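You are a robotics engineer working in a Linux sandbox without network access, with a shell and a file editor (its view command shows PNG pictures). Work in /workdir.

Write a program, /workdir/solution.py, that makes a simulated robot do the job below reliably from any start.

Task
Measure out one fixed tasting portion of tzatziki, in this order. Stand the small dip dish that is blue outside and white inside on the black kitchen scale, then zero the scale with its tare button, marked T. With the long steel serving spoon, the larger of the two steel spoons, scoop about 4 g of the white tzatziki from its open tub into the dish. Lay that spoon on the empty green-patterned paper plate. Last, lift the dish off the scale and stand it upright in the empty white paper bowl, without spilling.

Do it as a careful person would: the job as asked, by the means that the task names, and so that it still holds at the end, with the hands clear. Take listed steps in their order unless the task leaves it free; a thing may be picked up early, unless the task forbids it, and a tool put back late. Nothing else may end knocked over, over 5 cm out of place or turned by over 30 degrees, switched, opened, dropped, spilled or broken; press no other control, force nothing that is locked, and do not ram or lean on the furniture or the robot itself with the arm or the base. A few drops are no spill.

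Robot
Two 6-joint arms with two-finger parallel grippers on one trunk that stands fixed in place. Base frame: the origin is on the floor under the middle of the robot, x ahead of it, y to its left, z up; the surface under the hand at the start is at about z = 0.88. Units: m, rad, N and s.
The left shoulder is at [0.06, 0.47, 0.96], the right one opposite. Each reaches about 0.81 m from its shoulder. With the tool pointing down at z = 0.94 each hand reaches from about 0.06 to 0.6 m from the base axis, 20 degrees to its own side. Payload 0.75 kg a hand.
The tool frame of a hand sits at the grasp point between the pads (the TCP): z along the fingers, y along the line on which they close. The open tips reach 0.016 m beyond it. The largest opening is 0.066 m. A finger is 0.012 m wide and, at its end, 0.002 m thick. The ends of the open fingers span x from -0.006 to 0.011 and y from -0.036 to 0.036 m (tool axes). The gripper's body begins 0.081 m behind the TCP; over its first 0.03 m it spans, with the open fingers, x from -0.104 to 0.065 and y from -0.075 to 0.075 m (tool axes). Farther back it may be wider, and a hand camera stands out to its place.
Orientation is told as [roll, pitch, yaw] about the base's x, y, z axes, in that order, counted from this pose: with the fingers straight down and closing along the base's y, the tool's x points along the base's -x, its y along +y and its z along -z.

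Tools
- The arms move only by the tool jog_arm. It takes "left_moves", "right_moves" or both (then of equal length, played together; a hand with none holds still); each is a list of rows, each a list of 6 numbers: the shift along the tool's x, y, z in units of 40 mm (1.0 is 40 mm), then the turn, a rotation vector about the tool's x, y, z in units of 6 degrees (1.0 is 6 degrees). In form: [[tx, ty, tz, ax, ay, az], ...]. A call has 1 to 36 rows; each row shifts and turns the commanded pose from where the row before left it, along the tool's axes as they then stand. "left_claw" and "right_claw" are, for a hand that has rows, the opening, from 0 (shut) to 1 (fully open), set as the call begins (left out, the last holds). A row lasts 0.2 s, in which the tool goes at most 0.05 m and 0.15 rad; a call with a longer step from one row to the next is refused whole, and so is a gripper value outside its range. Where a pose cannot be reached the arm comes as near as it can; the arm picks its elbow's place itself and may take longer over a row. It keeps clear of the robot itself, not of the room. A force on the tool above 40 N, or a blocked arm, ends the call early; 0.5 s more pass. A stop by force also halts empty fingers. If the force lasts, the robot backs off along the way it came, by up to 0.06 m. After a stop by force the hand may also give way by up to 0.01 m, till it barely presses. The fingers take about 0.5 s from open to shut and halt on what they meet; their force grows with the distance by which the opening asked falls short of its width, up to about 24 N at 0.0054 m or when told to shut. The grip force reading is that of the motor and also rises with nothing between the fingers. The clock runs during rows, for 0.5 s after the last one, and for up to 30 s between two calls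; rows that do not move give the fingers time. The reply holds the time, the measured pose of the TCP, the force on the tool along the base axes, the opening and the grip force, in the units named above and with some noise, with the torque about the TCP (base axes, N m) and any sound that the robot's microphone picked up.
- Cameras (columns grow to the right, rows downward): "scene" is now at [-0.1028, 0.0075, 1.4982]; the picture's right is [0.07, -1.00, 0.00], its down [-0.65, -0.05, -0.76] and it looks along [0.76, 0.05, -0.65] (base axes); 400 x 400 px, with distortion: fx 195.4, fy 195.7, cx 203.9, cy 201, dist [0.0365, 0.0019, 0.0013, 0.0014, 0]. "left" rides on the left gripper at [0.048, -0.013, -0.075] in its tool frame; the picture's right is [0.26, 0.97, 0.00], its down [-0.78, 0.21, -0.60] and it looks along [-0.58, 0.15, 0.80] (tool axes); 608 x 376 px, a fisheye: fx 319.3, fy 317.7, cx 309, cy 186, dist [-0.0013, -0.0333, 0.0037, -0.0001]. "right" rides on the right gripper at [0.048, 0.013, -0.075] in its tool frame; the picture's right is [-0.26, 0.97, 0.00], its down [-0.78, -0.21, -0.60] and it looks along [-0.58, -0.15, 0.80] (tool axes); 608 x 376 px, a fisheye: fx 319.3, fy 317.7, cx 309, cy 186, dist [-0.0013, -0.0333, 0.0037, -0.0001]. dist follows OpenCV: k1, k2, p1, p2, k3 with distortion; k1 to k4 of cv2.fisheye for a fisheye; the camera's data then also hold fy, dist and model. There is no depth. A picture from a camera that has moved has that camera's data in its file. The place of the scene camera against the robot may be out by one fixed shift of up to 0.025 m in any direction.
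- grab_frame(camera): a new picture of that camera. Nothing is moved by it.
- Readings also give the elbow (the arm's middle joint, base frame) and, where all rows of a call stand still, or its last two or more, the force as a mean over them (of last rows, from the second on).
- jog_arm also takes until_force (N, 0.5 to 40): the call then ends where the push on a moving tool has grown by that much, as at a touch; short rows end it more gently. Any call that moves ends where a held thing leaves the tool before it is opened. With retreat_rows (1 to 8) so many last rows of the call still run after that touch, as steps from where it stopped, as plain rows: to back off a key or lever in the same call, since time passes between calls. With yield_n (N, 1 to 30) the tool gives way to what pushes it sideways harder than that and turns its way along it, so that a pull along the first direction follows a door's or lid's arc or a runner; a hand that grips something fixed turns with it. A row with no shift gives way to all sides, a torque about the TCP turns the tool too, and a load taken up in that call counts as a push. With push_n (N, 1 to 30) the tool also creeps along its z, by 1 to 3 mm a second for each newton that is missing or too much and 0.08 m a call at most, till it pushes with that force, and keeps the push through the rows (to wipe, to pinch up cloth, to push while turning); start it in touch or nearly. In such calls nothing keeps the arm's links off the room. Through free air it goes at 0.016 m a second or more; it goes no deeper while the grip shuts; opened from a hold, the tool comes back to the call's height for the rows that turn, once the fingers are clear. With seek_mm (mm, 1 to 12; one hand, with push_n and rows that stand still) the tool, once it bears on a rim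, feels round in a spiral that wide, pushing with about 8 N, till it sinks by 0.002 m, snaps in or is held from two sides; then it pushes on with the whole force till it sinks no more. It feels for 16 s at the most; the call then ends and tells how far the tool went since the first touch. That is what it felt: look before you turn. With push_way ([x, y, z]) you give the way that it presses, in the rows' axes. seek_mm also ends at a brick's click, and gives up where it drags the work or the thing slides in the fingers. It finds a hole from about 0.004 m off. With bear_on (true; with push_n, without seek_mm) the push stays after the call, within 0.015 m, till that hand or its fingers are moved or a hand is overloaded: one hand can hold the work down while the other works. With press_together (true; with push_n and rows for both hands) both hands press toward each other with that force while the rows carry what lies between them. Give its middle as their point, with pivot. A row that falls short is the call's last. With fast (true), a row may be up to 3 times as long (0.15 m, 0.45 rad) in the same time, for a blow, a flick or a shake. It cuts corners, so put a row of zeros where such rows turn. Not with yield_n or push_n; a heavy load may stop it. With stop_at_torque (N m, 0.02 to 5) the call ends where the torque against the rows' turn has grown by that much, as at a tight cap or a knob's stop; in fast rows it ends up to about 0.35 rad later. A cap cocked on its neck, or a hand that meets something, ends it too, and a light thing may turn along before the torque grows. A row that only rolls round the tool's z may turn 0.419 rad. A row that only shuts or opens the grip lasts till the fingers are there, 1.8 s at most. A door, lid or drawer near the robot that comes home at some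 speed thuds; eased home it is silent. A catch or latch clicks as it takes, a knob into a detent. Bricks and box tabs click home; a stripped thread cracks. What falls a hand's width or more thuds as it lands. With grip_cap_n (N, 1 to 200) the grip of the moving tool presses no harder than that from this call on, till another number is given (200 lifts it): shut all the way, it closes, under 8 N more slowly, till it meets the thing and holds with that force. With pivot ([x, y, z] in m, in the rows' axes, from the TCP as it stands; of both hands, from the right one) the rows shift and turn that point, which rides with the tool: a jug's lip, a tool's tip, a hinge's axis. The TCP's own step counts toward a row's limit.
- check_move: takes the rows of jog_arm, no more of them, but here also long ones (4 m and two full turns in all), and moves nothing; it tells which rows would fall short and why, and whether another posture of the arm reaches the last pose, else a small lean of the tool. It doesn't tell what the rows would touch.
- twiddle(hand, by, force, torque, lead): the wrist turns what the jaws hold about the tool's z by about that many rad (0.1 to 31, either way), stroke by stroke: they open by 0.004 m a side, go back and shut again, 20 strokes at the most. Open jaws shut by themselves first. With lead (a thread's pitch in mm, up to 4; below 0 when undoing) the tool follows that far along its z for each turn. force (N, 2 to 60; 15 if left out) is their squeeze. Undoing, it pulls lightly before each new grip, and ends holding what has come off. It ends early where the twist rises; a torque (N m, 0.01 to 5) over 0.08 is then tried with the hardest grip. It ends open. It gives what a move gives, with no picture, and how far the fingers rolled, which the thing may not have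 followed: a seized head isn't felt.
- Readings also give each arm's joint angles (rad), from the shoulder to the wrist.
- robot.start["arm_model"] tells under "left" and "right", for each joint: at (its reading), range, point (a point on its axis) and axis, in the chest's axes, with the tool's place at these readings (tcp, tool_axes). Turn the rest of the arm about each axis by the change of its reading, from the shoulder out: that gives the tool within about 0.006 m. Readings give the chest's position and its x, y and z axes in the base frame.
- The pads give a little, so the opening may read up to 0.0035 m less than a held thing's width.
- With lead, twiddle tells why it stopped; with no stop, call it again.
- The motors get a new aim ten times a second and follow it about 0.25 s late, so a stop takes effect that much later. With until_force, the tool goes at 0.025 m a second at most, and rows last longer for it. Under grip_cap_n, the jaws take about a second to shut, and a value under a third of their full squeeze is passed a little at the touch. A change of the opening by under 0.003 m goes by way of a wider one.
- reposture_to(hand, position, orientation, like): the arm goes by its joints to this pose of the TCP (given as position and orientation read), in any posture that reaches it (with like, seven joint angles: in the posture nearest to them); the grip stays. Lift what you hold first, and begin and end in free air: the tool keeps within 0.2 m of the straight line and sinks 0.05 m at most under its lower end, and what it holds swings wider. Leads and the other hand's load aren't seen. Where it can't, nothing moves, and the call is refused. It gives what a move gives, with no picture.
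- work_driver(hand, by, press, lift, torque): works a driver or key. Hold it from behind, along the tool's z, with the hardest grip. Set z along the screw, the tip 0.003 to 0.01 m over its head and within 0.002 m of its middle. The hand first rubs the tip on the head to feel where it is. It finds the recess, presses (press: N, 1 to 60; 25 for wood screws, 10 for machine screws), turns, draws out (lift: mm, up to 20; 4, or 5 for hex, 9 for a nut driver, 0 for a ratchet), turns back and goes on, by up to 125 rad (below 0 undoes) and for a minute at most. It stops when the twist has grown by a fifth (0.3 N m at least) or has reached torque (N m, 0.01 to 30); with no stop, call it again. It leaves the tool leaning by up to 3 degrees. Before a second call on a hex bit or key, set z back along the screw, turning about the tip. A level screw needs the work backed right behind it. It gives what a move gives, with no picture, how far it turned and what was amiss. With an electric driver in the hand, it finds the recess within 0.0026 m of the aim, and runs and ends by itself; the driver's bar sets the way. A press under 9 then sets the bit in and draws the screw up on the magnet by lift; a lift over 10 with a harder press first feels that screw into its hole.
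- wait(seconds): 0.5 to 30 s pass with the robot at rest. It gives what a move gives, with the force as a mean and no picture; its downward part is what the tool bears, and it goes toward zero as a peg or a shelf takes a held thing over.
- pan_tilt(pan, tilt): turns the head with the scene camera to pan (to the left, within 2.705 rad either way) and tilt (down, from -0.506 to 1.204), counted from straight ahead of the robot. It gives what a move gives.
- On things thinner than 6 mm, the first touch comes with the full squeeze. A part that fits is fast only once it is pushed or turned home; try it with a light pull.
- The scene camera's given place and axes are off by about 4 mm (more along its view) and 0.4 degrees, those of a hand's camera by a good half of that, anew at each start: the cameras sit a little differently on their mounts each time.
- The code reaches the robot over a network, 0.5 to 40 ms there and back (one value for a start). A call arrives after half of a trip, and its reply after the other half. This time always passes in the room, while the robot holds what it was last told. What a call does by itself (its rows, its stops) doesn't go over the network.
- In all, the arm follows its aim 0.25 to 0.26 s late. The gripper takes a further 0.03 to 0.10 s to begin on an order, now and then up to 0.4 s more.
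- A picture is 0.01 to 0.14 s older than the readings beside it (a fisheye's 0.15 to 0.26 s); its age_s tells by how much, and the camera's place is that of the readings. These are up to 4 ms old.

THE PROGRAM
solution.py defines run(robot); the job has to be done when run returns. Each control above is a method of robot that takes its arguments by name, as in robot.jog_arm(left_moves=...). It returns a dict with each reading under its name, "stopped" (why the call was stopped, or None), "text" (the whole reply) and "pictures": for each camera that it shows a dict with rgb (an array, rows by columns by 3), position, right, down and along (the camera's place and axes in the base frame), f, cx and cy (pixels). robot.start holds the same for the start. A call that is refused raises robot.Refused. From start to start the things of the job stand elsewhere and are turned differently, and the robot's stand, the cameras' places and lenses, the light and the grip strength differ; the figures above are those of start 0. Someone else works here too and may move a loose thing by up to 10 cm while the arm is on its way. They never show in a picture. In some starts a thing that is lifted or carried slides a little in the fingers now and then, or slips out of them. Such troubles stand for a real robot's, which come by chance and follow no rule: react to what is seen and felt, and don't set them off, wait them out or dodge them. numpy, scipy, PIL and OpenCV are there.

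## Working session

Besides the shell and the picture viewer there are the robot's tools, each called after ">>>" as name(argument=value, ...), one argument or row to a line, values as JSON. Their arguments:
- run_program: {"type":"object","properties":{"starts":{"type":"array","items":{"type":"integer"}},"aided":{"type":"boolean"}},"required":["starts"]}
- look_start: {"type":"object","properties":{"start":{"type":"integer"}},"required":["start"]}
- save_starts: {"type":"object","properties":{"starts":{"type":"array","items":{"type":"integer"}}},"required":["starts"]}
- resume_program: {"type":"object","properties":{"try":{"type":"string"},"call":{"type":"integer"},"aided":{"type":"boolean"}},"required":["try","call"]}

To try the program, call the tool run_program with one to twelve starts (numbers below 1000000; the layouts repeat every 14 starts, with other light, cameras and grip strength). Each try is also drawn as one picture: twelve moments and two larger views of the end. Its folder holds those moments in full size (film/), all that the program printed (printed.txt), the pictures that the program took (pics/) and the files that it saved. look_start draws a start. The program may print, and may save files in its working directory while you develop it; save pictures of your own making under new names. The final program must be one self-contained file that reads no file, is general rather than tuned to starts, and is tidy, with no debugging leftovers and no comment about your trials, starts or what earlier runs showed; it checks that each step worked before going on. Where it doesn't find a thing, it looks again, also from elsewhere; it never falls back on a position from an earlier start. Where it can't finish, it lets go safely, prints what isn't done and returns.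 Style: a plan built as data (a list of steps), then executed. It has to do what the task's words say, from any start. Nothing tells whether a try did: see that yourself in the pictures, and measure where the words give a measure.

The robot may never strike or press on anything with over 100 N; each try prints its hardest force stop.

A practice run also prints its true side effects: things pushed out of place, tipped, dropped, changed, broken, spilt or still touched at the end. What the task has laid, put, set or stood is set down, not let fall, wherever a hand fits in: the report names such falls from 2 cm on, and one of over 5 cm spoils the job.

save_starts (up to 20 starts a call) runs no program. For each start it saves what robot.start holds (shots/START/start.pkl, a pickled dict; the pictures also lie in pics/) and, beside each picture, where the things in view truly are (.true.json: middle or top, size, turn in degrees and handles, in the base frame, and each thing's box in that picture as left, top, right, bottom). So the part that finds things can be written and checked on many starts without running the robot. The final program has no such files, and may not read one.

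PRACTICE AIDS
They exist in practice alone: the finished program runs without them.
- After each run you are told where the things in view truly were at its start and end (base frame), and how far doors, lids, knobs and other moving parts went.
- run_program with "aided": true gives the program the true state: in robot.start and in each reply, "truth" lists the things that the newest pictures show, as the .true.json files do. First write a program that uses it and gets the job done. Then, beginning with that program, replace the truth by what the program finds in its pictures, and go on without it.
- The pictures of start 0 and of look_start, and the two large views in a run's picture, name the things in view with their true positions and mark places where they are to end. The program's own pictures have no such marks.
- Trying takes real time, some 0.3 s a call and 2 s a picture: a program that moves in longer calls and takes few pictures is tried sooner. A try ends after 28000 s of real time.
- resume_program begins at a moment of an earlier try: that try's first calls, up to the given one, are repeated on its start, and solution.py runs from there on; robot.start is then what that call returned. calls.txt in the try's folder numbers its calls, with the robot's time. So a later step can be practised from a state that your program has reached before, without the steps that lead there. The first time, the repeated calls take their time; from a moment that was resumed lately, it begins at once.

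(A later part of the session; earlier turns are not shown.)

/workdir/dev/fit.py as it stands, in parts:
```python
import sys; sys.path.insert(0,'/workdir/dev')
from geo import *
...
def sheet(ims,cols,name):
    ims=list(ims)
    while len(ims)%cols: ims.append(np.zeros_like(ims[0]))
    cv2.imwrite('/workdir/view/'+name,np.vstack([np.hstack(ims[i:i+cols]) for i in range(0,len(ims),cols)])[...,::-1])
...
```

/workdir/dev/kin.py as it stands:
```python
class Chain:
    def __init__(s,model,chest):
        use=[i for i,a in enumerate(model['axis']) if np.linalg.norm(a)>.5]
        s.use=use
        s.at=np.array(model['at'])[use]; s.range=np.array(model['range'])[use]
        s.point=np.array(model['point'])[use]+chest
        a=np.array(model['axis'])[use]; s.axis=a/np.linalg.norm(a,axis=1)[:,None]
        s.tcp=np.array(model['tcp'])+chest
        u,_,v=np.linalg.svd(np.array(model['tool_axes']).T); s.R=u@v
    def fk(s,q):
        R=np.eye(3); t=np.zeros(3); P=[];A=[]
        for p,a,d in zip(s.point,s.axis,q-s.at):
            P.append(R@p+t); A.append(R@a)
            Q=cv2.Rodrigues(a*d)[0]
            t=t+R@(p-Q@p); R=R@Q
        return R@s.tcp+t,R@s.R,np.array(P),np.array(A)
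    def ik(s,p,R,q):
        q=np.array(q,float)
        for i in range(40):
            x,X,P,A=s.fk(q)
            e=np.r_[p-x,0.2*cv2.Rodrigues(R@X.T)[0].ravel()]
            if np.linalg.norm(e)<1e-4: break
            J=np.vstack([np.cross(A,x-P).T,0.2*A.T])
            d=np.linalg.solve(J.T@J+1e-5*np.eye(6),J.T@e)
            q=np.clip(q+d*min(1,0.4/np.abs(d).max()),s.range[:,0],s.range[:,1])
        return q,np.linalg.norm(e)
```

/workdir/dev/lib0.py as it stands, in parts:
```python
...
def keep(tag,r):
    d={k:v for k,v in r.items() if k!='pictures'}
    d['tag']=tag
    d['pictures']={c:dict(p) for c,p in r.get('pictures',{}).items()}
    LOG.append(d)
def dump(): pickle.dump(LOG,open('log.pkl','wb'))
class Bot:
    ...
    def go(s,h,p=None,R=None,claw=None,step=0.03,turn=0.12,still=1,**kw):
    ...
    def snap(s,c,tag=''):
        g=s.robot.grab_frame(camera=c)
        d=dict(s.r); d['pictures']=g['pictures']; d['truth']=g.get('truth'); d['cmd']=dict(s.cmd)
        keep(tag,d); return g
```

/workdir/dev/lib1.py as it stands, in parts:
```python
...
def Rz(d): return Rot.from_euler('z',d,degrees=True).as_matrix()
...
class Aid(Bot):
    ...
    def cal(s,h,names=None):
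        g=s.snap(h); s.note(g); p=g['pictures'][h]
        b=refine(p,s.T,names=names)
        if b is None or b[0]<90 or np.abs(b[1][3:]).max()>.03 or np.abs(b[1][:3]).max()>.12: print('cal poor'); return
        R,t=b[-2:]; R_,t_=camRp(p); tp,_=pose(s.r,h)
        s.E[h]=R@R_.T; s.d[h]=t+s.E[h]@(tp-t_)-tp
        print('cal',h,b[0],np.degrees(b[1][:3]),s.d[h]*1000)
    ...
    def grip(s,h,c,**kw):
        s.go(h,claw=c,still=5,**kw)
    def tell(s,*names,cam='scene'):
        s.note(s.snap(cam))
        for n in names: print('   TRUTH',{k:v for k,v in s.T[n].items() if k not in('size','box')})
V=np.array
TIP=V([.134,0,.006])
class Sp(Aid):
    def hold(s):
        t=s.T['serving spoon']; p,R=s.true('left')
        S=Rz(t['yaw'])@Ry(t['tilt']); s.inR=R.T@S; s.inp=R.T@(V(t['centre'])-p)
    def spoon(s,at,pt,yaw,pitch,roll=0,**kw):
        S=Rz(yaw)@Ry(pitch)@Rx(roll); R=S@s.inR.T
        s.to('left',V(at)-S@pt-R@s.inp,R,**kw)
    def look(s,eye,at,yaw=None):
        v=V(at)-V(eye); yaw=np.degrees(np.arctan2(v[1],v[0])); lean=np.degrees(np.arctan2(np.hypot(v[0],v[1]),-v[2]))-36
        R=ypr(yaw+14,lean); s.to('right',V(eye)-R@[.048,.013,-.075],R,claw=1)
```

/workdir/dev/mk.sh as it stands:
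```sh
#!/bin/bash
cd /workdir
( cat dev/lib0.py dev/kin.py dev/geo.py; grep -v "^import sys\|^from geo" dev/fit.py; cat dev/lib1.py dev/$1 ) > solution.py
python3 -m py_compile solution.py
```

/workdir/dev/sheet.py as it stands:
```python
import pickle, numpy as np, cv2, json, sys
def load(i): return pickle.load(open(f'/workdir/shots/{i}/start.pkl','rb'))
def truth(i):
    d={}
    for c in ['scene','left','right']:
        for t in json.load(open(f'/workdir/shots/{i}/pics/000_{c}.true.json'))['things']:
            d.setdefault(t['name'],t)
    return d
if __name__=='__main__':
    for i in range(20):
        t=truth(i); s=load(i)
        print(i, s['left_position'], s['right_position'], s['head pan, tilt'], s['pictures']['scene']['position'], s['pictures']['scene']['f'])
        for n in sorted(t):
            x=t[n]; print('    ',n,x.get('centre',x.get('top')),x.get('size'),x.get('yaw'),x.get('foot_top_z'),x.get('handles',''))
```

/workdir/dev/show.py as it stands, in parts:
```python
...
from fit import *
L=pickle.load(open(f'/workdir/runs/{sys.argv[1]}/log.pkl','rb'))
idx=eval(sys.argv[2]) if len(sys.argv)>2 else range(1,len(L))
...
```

View /workdir/view/a.png

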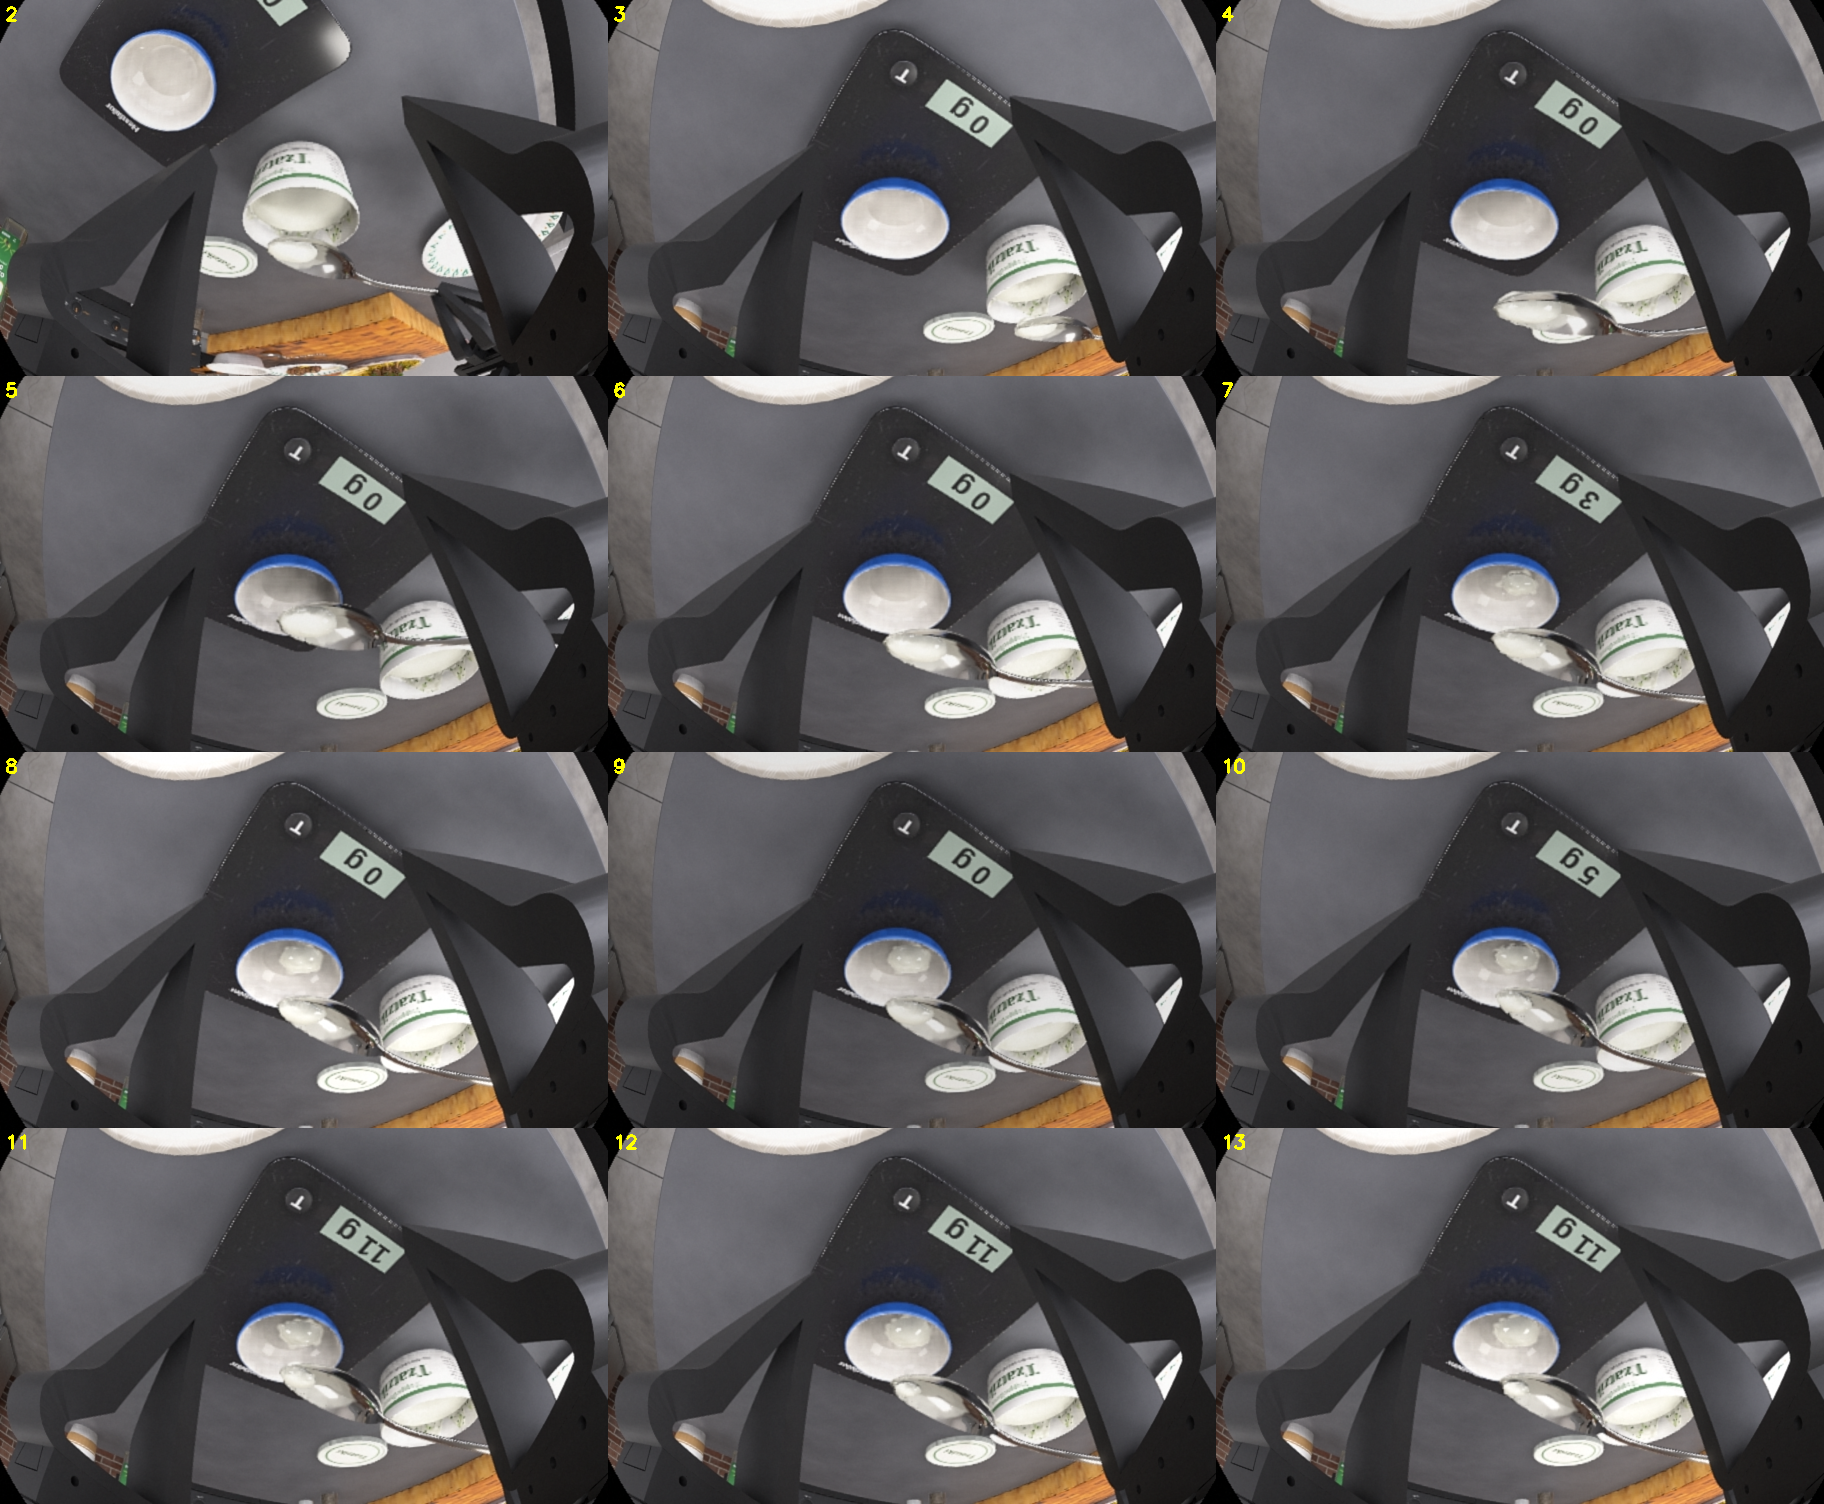

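```bash
cd /workdir; cat > /tmp/z.py <<'EOF'
import sys; sys.path.insert(0,'/workdir/dev')
from fit import *
L=pickle.load(open('/workdir/runs/011_start0/log.pkl','rb'))
ims=[]
for i in range(5,14):
    im=list(L[i]['pictures'].values())[0]['rgb'][70:320,200:420]
    im=cv2.resize(im,None,fx=2.6,fy=2.6,interpolation=cv2.INTER_CUBIC); cv2.putText(im,f"{i} t={L[i]['time']}",(5,20),0,.6,(255,255,0),2); ims.append(im)
sheet(ims,3,'a.png')
EOF
python3 /tmp/z.py; cat runs/011_start0/printed.txt | cut -c1-200 | sed -n 3,28p
```

```text
left t 115.4 to [0.447 0.111 1.039] err mm [-3.4  4.2 -6.1] deg [ 0.6  0.3 -0. ] F [-2.0, 0.3, -11.8] w 0.012 24.0
  settled [-3.376  4.176 -6.107] [ 0.645  0.26  -0.037]
   TRUTH {'name': 'serving spoon', 'centre': [0.473, 0.096, 1.009], 'yaw': -44.0, 'tilt': 19, 'foot_top_z': [0.956, 1.063], 'handles': [[0.447, 0.12, 1.021]]}
right t 117.0 to [ 0.421 -0.214  1.032] err mm [  3.5   6.5 -13.2] deg [-0.7  1.3  0.7] F [16.5, 11.1, 4.2] w 0.0658 0.0
  settled [  3.502   6.523 -13.161] [-0.67   1.292  0.675]
left t 120.5 to [ 0.426 -0.046  1.039] err mm [-1.8  5.6 11.7] deg [-0.4 -1.2  0.3] F [-10.6, 20.4, -6.9] w 0.012 23.7
  settled [-1.773  5.614 11.693] [-0.439 -1.229  0.297]
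   TRUTH {'name': 'serving spoon', 'centre': [0.457, -0.058, 1.027], 'yaw': -43.0, 'tilt': 17, 'foot_top_z': [0.976, 1.077], 'handles': [[0.431, -0.033, 1.037]]}
left t 121.9 to [ 0.426 -0.046  1.004] err mm [-0.6  3.7 20.2] deg [-1.  -1.5  0.4] F [3.1, -3.8, 6.1] w 0.012 23.8
left t 123.0 to [ 0.427 -0.049  0.988] err mm [-1.7  3.9 14. ] deg [-0.3 -1.4  0.3] F [-10.0, 14.5, -1.9] w 0.012 23.7
  settled [-1.273  0.914 -2.107] [ 0.491 -0.141  0.02 ]
   TRUTH {'name': 'serving spoon', 'centre': [0.458, -0.061, 0.977], 'yaw': -43.0, 'tilt': 19, 'foot_top_z': [0.924, 1.031], 'handles': [[0.432, -0.037, 0.989]]}
left t 124.6 to [ 0.433 -0.052  1.024] err mm [-2.8  3.6 13.7] deg [-0.8 -1.5  0.2] F [-14.6, 21.8, -9.3] w 0.012 23.7
  settled [-2.765  3.597 13.656] [-0.8   -1.454  0.198]
   TRUTH {'name': 'serving spoon', 'centre': [0.459, -0.065, 1.011], 'yaw': -43.0, 'tilt': 24, 'foot_top_z': [0.947, 1.076], 'handles': [[0.434, -0.041, 1.026]]}
left t 128.5 to [ 0.438 -0.057  1.038] err mm [-3.5  3.2 13.4] deg [-0.5 -1.1  0.4] F [-18.4, 27.5, -13.2] w 0.012 24.2
  settled [-3.48   3.227 13.409] [-0.503 -1.122  0.377]
   TRUTH {'name': 'serving spoon', 'centre': [0.461, -0.069, 1.022], 'yaw': -44.0, 'tilt': 30, 'foot_top_z': [0.946, 1.098], 'handles': [[0.437, -0.046, 1.04]]}
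left t 132.2 to [ 0.444 -0.063  1.051] err mm [-4.2  4.6  5.1] deg [-0.9 -1.9  0.2] F [-10.2, 13.5, -6.7] w 0.012 23.6
  settled [-4.237  4.569  5.07 ] [-0.866 -1.893  0.241]
   TRUTH {'name': 'serving spoon', 'centre': [0.464, -0.072, 1.024], 'yaw': -44.0, 'tilt': 34, 'foot_top_z': [0.941, 1.108], 'handles': [[0.441, -0.05, 1.045]]}
left t 135.5 to [ 0.451 -0.07   1.063] err mm [-10.9  11.3  -6.4] deg [-4.5 -5.7  0.2] F [-6.0, 7.8, -3.3] w 0.012 23.9
  settled [-10.888  11.278  -6.361] [-4.474 -5.679  0.204]
   TRUTH {'name': 'serving spoon', 'centre': [0.464, -0.072, 1.025], 'yaw': -44.0, 'tilt': 34, 'foot_top_z': [0.941, 1.108], 'handles': [[0.441, -0.05, 1.045]]}
left t 138.8 to [ 0.459 -0.077  1.075] err mm [-18.2  18.6 -29.9] deg [-6.9 -8.6  0. ] F [-6.1, 8.1, -8.4] w 0.012 23.9
  settled [-18.178  18.601 -29.891] [-6.949 -8.56   0.003]
```

View /workdir/view/a.png

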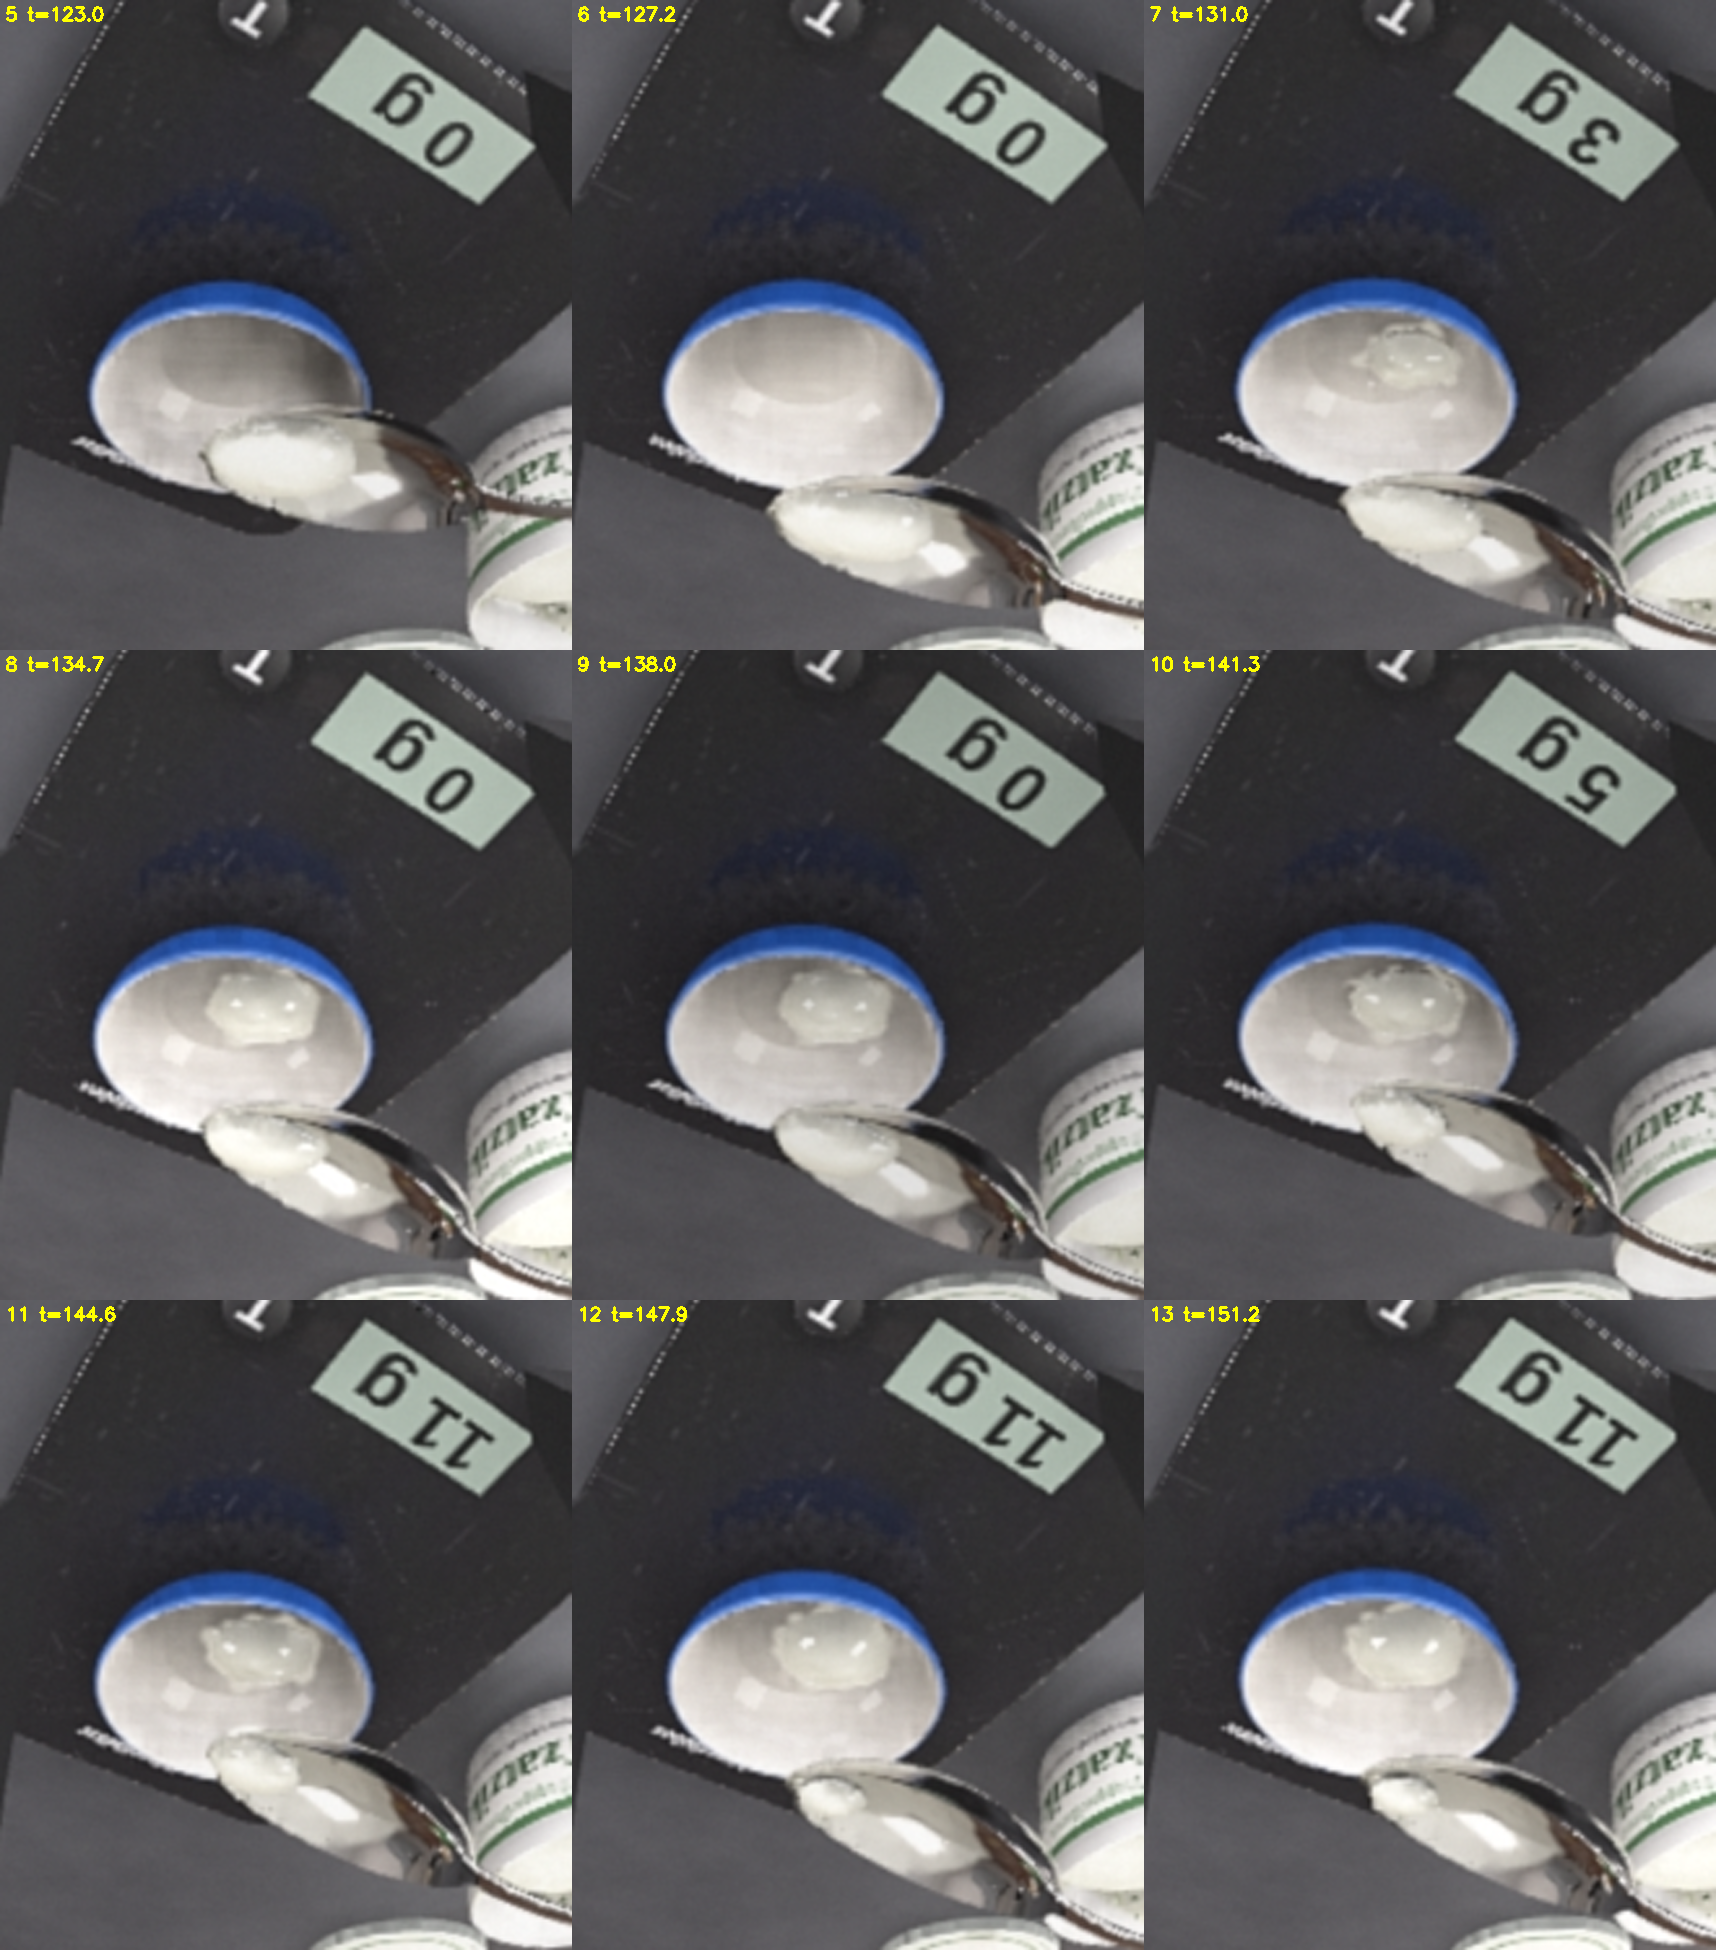

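View /workdir/runs/011_start0/film.png

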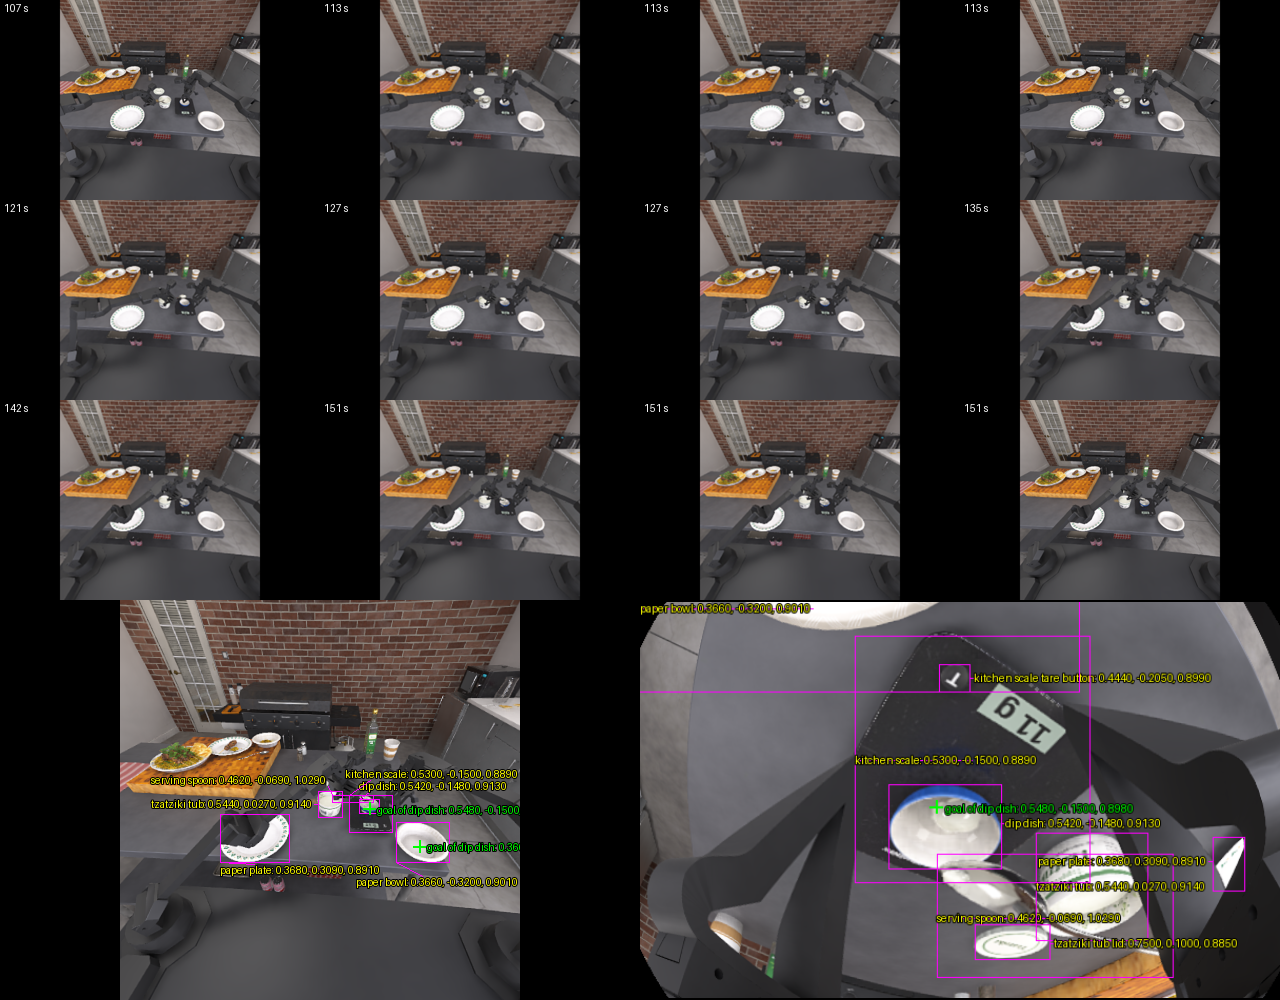

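```bash
cd /workdir; tail -36 runs/011_start0/calls.txt | tr '\n' ';'; cat > dev/e7.py <<'EOF'
def run(robot):
    b=Sp(robot); T=b.T; keep('start',robot.start)
    try:
        for t in (.5,.5,.5,1,1,2,3,5,10,20,30,30):
            b.r=robot.wait(seconds=t); b.snap('right')
    finally: dump()
EOF
dev/mk.sh e7.py
```

```text
97 112.5 s jog_arm;98 113.4 s jog_arm;99 113.5 s grab_frame;100 115.4 s jog_arm;101 115.4 s grab_frame;102 117.0 s jog_arm;103 117.0 s grab_frame;104 120.5 s jog_arm;105 120.6 s grab_frame;106 121.9 s jog_arm;107 123.0 s jog_arm;108 123.1 s grab_frame;109 124.6 s jog_arm;110 127.2 s wait;111 127.2 s grab_frame;112 128.5 s jog_arm;113 131.0 s wait;114 131.1 s grab_frame;115 132.2 s jog_arm;116 134.7 s wait;117 134.8 s grab_frame;118 135.5 s jog_arm;119 138.0 s wait;120 138.1 s grab_frame;121 138.8 s jog_arm;122 141.3 s wait;123 141.3 s grab_frame;124 142.1 s jog_arm;125 144.6 s wait;126 144.7 s grab_frame;127 145.4 s jog_arm;128 147.9 s wait;129 147.9 s grab_frame;130 148.7 s jog_arm;131 151.2 s wait;132 151.2 s grab_frame;
```

>>> resume_program(
  try="011_start0",
  call=113,
  aided=true,
)

```text
start 0: the program ran to its end; ended at 241 s after 24 calls; force stops 0; side effects: spilled 5 ml or g; serving spoon is still touched; something was spilt; picture: runs/012_start0/film.png
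truly, at the start (base frame, m): dip dish middle [0.316, -0.06, 0.895], turned 111.0 degrees; kitchen scale pan top [0.548, -0.15, 0.898], turned -90.0 degrees; kitchen scale tare button middle [0.444, -0.205, 0.899], slid to -0.0 (shut 0.0, open 0.002); serving spoon middle [0.365, 0.133, 0.89], turned 0.0 degrees; tzatziki tub middle [0.544, 0.027, 0.914], turned -4.0 degrees; paper plate middle [0.368, 0.309, 0.891], turned 1.0 degrees; paper bowl middle [0.36, -0.29, 0.901], turned -90.0 degrees; kitchen scale middle [0.53, -0.15, 0.889], turned -90.0 degrees
truly, at the end (base frame, m): dip dish middle [0.542, -0.148, 0.913], turned 114.0 degrees; kitchen scale pan top [0.548, -0.15, 0.898], turned -90.0 degrees; kitchen scale tare button middle [0.444, -0.205, 0.899], slid to -0.0 (shut 0.0, open 0.002); serving spoon middle [0.463, -0.069, 1.016], turned -44.0 degrees; tzatziki tub middle [0.544, 0.027, 0.914], turned -4.0 degrees; paper plate middle [0.368, 0.309, 0.891], turned 1.0 degrees; paper bowl middle [0.366, -0.32, 0.901], turned -90.0 degrees; kitchen scale middle [0.53, -0.15, 0.889], turned -90.0 degrees; tzatziki tub lid middle [0.75, 0.1, 0.885], turned -90.0 degrees
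truly, parts that move: kitchen scale tare button slides from 0 (shut) to 2 (open) mm: -0 at the start, -0 to -0 on the way, -0 at the end
```

```bash
cd /workdir; cat > dev/zoom.py <<'EOF'
import sys; sys.path.insert(0,'/workdir/dev')
from fit import *
L=pickle.load(open(f'/workdir/runs/{sys.argv[1]}/log.pkl','rb'))
x0,x1,y0,y1,z=eval(sys.argv[3]); cols=int(sys.argv[4]) if len(sys.argv)>4 else 4
ims=[]
for i in eval(sys.argv[2]):
    if i>=len(L): break
    im=list(L[i]['pictures'].values())[0]['rgb'][y0:y1,x0:x1]
    im=cv2.resize(im,None,fx=z,fy=z,interpolation=cv2.INTER_CUBIC); cv2.putText(im,f"{i} t={L[i]['time']} {L[i].get('tag','')}",(5,20),0,.6,(255,255,0),2); ims.append(im)
sheet(ims,cols,'a.png')
EOF
python3 dev/zoom.py 012_start0 "range(1,13)" "200,420,70,320,1.8"
```

```text
(no output)
```

View /workdir/view/a.png

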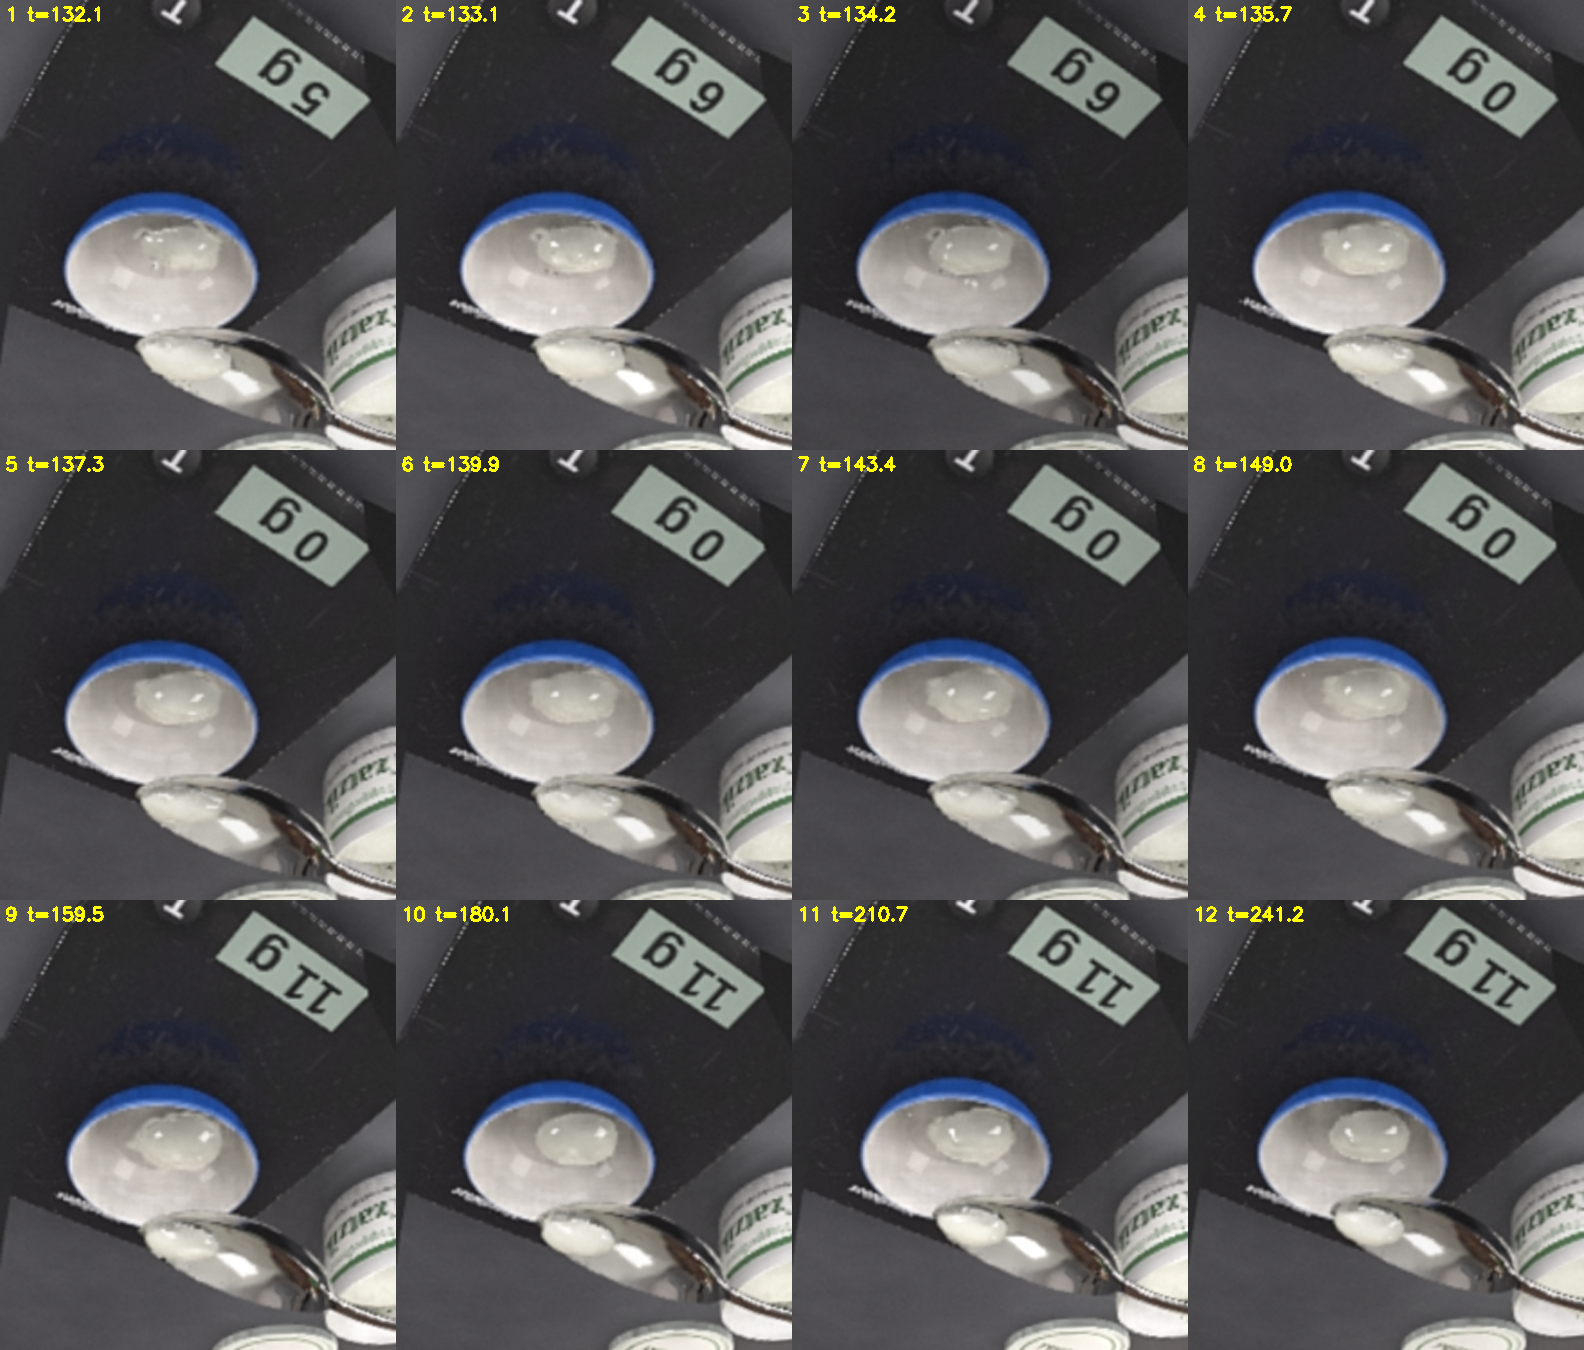

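```bash
cd /workdir; cat > solution.py <<'EOF'
def run(robot):
    pass
EOF
```

```text
(no output)
```

>>> resume_program(
  try="011_start0",
  call=107,
  aided=true,
)

```text
start 0: the program ran to its end; ended at 123 s after 0 calls; force stops 0; side effects: spilled 11 ml or g; serving spoon is still touched; something was spilt; picture: runs/013_start0/film.png
truly, at the start (base frame, m): dip dish middle [0.316, -0.06, 0.895], turned 111.0 degrees; kitchen scale pan top [0.548, -0.15, 0.898], turned -90.0 degrees; kitchen scale tare button middle [0.444, -0.205, 0.899], slid to -0.0 (shut 0.0, open 0.002); serving spoon middle [0.365, 0.133, 0.89], turned 0.0 degrees; tzatziki tub middle [0.544, 0.027, 0.914], turned -4.0 degrees; paper plate middle [0.368, 0.309, 0.891], turned 1.0 degrees; paper bowl middle [0.36, -0.29, 0.901], turned -90.0 degrees; kitchen scale middle [0.53, -0.15, 0.889], turned -90.0 degrees
truly, at the end (base frame, m): dip dish middle [0.542, -0.148, 0.913], turned 114.0 degrees; kitchen scale pan top [0.548, -0.15, 0.898], turned -90.0 degrees; kitchen scale tare button middle [0.444, -0.205, 0.899], slid to -0.0 (shut 0.0, open 0.002); serving spoon middle [0.458, -0.061, 0.977], turned -43.0 degrees; tzatziki tub middle [0.544, 0.027, 0.914], turned -4.0 degrees; paper plate middle [0.368, 0.309, 0.891], turned 1.0 degrees; paper bowl middle [0.366, -0.32, 0.901], turned -90.0 degrees; kitchen scale middle [0.53, -0.15, 0.889], turned -90.0 degrees; tzatziki tub lid middle [0.75, 0.1, 0.885], turned -90.0 degrees
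truly, parts that move: kitchen scale tare button slides from 0 (shut) to 2 (open) mm: -0 at the start, -0 to -0 on the way, -0 at the end
```

```bash
nproc; free -g
```

```text
2
               total        used        free      shared  buff/cache   available
Mem:               3           0           3           0           0           3
Swap:              0           0           0
```

```bash
cd /workdir; cat > /tmp/k.py <<'EOF'
import sys; sys.path.insert(0,'/workdir/dev')
exec(open('/workdir/dev/lib0.py').read()); exec(open('/workdir/dev/kin.py').read())
from sheet import load,truth
np.set_printoptions(precision=3,suppress=True,linewidth=200)
s=load(0)
for h in('left','right'):
    c=Chain(s['arm_model'][h],np.array(s['chest position'])); print(h,c.range.T,c.at); x,X,P,A=c.fk(np.zeros(6)); print(x,X,P,A,sep='\n')
for i in range(14):
    t=truth(i); s=load(i); sh=np.array([.06,.47])+s['chest position'][:2]
    f=lambda n:np.array(t[n].get('centre',t[n].get('top'))[:2])
    print(i,s['chest position'],'pan',f('kitchen scale pan'),round(np.linalg.norm(f('kitchen scale pan')-sh),3),'tub',f('tzatziki tub'),round(np.linalg.norm(f('tzatziki tub')-sh),3),'spoon',f('serving spoon'),'plate',f('paper plate'),'dish',f('dip dish'))
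EOF
python3 /tmp/k.py
```

```text
left [[-3.054 -1.815  0.035 -3.054 -1.833 -3.054]
 [ 3.054  1.222  3.107  3.054  2.199  3.054]] [1.048 0.236 1.26  0.003 1.659 1.046]
[0.119 0.47  1.76 ]
[[ 1.     0.001 -0.001]
 [-0.001  1.    -0.   ]
 [ 0.001  0.     1.   ]]
[[0.06  0.47  0.912]
 [0.06  0.47  0.96 ]
 [0.119 0.47  1.26 ]
 [0.119 0.47  1.46 ]
 [0.119 0.47  1.56 ]
 [0.12  0.47  1.665]]
[[ 0.  0. -1.]
 [-0.  1.  0.]
 [-0.  1.  0.]
 [ 0.  0. -1.]
 [-0.  1.  0.]
 [ 0.  0. -1.]]
right [[-3.054 -1.815  0.035 -3.054 -1.833 -3.054]
 [ 3.054  1.222  3.107  3.054  2.199  3.054]] [0.874 0.112 1.425 0.    1.615 0.872]
[ 0.12 -0.47  1.76]
[[ 1.    -0.001 -0.001]
 [ 0.001  1.    -0.   ]
 [ 0.001  0.     1.   ]]
[[ 0.06  -0.47   0.912]
 [ 0.06  -0.47   0.96 ]
 [ 0.12  -0.47   1.26 ]
 [ 0.12  -0.47   1.46 ]
 [ 0.12  -0.47   1.56 ]
 [ 0.12  -0.47   1.665]]
[[ 0.  0.  1.]
 [ 0.  1.  0.]
 [ 0.  1. -0.]
 [ 0. -0.  1.]
 [ 0.  1. -0.]
 [ 0. -0.  1.]]
0 [0.0, 0.0001, 0.96] pan [ 0.548 -0.15 ] 0.789 tub [0.544 0.027] 0.656 spoon [0.365 0.133] plate [0.368 0.309] dish [ 0.316 -0.06 ]
1 [0.0, -0.0001, 0.9601] pan [ 0.498 -0.15 ] 0.759 tub [0.496 0.02 ] 0.627 spoon [0.315 0.133] plate [0.371 0.425] dish [ 0.302 -0.028]
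2 [-0.0, 0.0001, 0.9599] pan [ 0.498 -0.2  ] 0.801 tub [0.536 0.029] 0.649 spoon [0.315 0.083] plate [0.383 0.314] dish [ 0.287 -0.058]
3 [-0.0001, 0.0001, 0.96] pan [ 0.498 -0.1  ] 0.719 tub [0.51  0.067] 0.604 spoon [0.315 0.183] plate [0.396 0.373] dish [0.268 0.035]
4 [-0.0001, 0.0, 0.9599] pan [ 0.498 -0.15 ] 0.759 tub [0.535 0.073] 0.619 spoon [0.315 0.133] plate [0.36  0.418] dish [ 0.265 -0.018]
5 [-0.0, 0.0002, 0.96] pan [ 0.498 -0.15 ] 0.759 tub [0.552 0.069] 0.635 spoon [0.315 0.133] plate [0.366 0.341] dish [ 0.288 -0.125]
6 [-0.0002, -0.0001, 0.9599] pan [ 0.498 -0.2  ] 0.8 tub [ 0.559 -0.001] 0.686 spoon [0.315 0.083] plate [0.352 0.306] dish [ 0.284 -0.179]
7 [-0.0, -0.0, 0.96] pan [ 0.498 -0.2  ] 0.8 tub [0.525 0.02 ] 0.647 spoon [0.315 0.083] plate [0.352 0.29 ] dish [ 0.28  -0.113]
8 [-0.0001, -0.0001, 0.9601] pan [ 0.498 -0.2  ] 0.8 tub [0.48 0.  ] 0.63 spoon [0.315 0.083] plate [0.352 0.34 ] dish [ 0.264 -0.086]
9 [0.0, 0.0002, 0.96] pan [ 0.548 -0.15 ] 0.789 tub [0.592 0.086] 0.656 spoon [0.365 0.133] plate [0.389 0.366] dish [ 0.324 -0.083]
10 [0.0001, 0.0001, 0.9599] pan [ 0.648 -0.2  ] 0.891 tub [0.63 0.  ] 0.739 spoon [0.465 0.083] plate [0.501 0.346] dish [ 0.438 -0.074]
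11 [-0.0, -0.0, 0.9601] pan [ 0.498 -0.25 ] 0.843 tub [ 0.559 -0.077] 0.74 spoon [0.315 0.033] plate [0.37  0.277] dish [ 0.283 -0.212]
12 [0.0001, -0.0001, 0.9601] pan [ 0.498 -0.1  ] 0.719 tub [0.525 0.141] 0.569 spoon [0.315 0.183] plate [0.381 0.395] dish [ 0.276 -0.058]
13 [0.0001, -0.0001, 0.9601] pan [ 0.498 -0.15 ] 0.759 tub [0.522 0.028] 0.639 spoon [0.315 0.133] plate [0.415 0.321] dish [ 0.311 -0.085]
```

```bash
cd /workdir; cat > dev/e8.py <<'EOF'
def run(robot):
    b=Sp(robot); T=b.T; keep('start',robot.start)
    try: body(b,T)
    finally: dump()
def body(b,T):
    b.E['left']=Rot.from_rotvec(np.radians([1.6,1.8,-.2])).as_matrix(); b.d['left']=V([2,10,0])/1000
    b.cmd['left']=(V([0.438,-0.057,1.038]),b.cmd['left'][1])
    b.tell('serving spoon'); b.hold()
    tub=V(T['tzatziki tub']['centre']); dish=V(T['dip dish']['centre'])
    yaw=-44; u=Rz(yaw)[:,0]
    a=dish+u*.01
    b.spoon([a[0],a[1],.96],TIP,yaw,16,step=.012); b.snap('right','back')
    b.r=b.robot.wait(seconds=2); b.snap('right','+2')
    for k in (.25,.5,.75,1):
        a=dish+(tub-dish)*k+u*.01
        b.spoon([a[0],a[1],.985],TIP,yaw,16,step=.015); b.snap('right',f'away {k}')
    b.r=b.robot.wait(seconds=2); b.snap('right','+2')
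    a=tub+u*.0
    b.spoon([a[0],a[1],.965],TIP,yaw,60,step=.02,n=1); b.tell('serving spoon',cam='right')
    for t in (2,3,5):
        b.r=b.robot.wait(seconds=t); b.snap('right',f'+{t}')
    b.spoon([a[0],a[1],.99],TIP,yaw,16,step=.02); b.tell('serving spoon',cam='right')
    pl=V(T['paper plate']['centre']); yaw=-20; u=Rz(yaw)[:,0]
    a=pl+u*.07; BOT=V([.094,0,-.0105])
    b.spoon([a[0],a[1],.97],BOT,yaw,14,step=.03,n=1); b.tell('serving spoon')
    b.spoon([a[0],a[1],.895],BOT,yaw,12,step=.015,n=2); b.tell('serving spoon')
    c,C=b.cmd['left']
    b.go('left',c+[0,0,-.028],C,step=.004); b.tell('serving spoon')
    b.grip('left',.45); b.tell('serving spoon')
    c,C=b.cmd['left']; b.go('left',c+[-.02,0,.12],C,step=.02); b.tell('serving spoon'); b.snap('right','end')
    b.look([pl[0]-.05,pl[1]-.22,1.12],pl+[.05,0,0]) if 0 else None
EOF
dev/mk.sh e8.py
```

```text
(no output)
```

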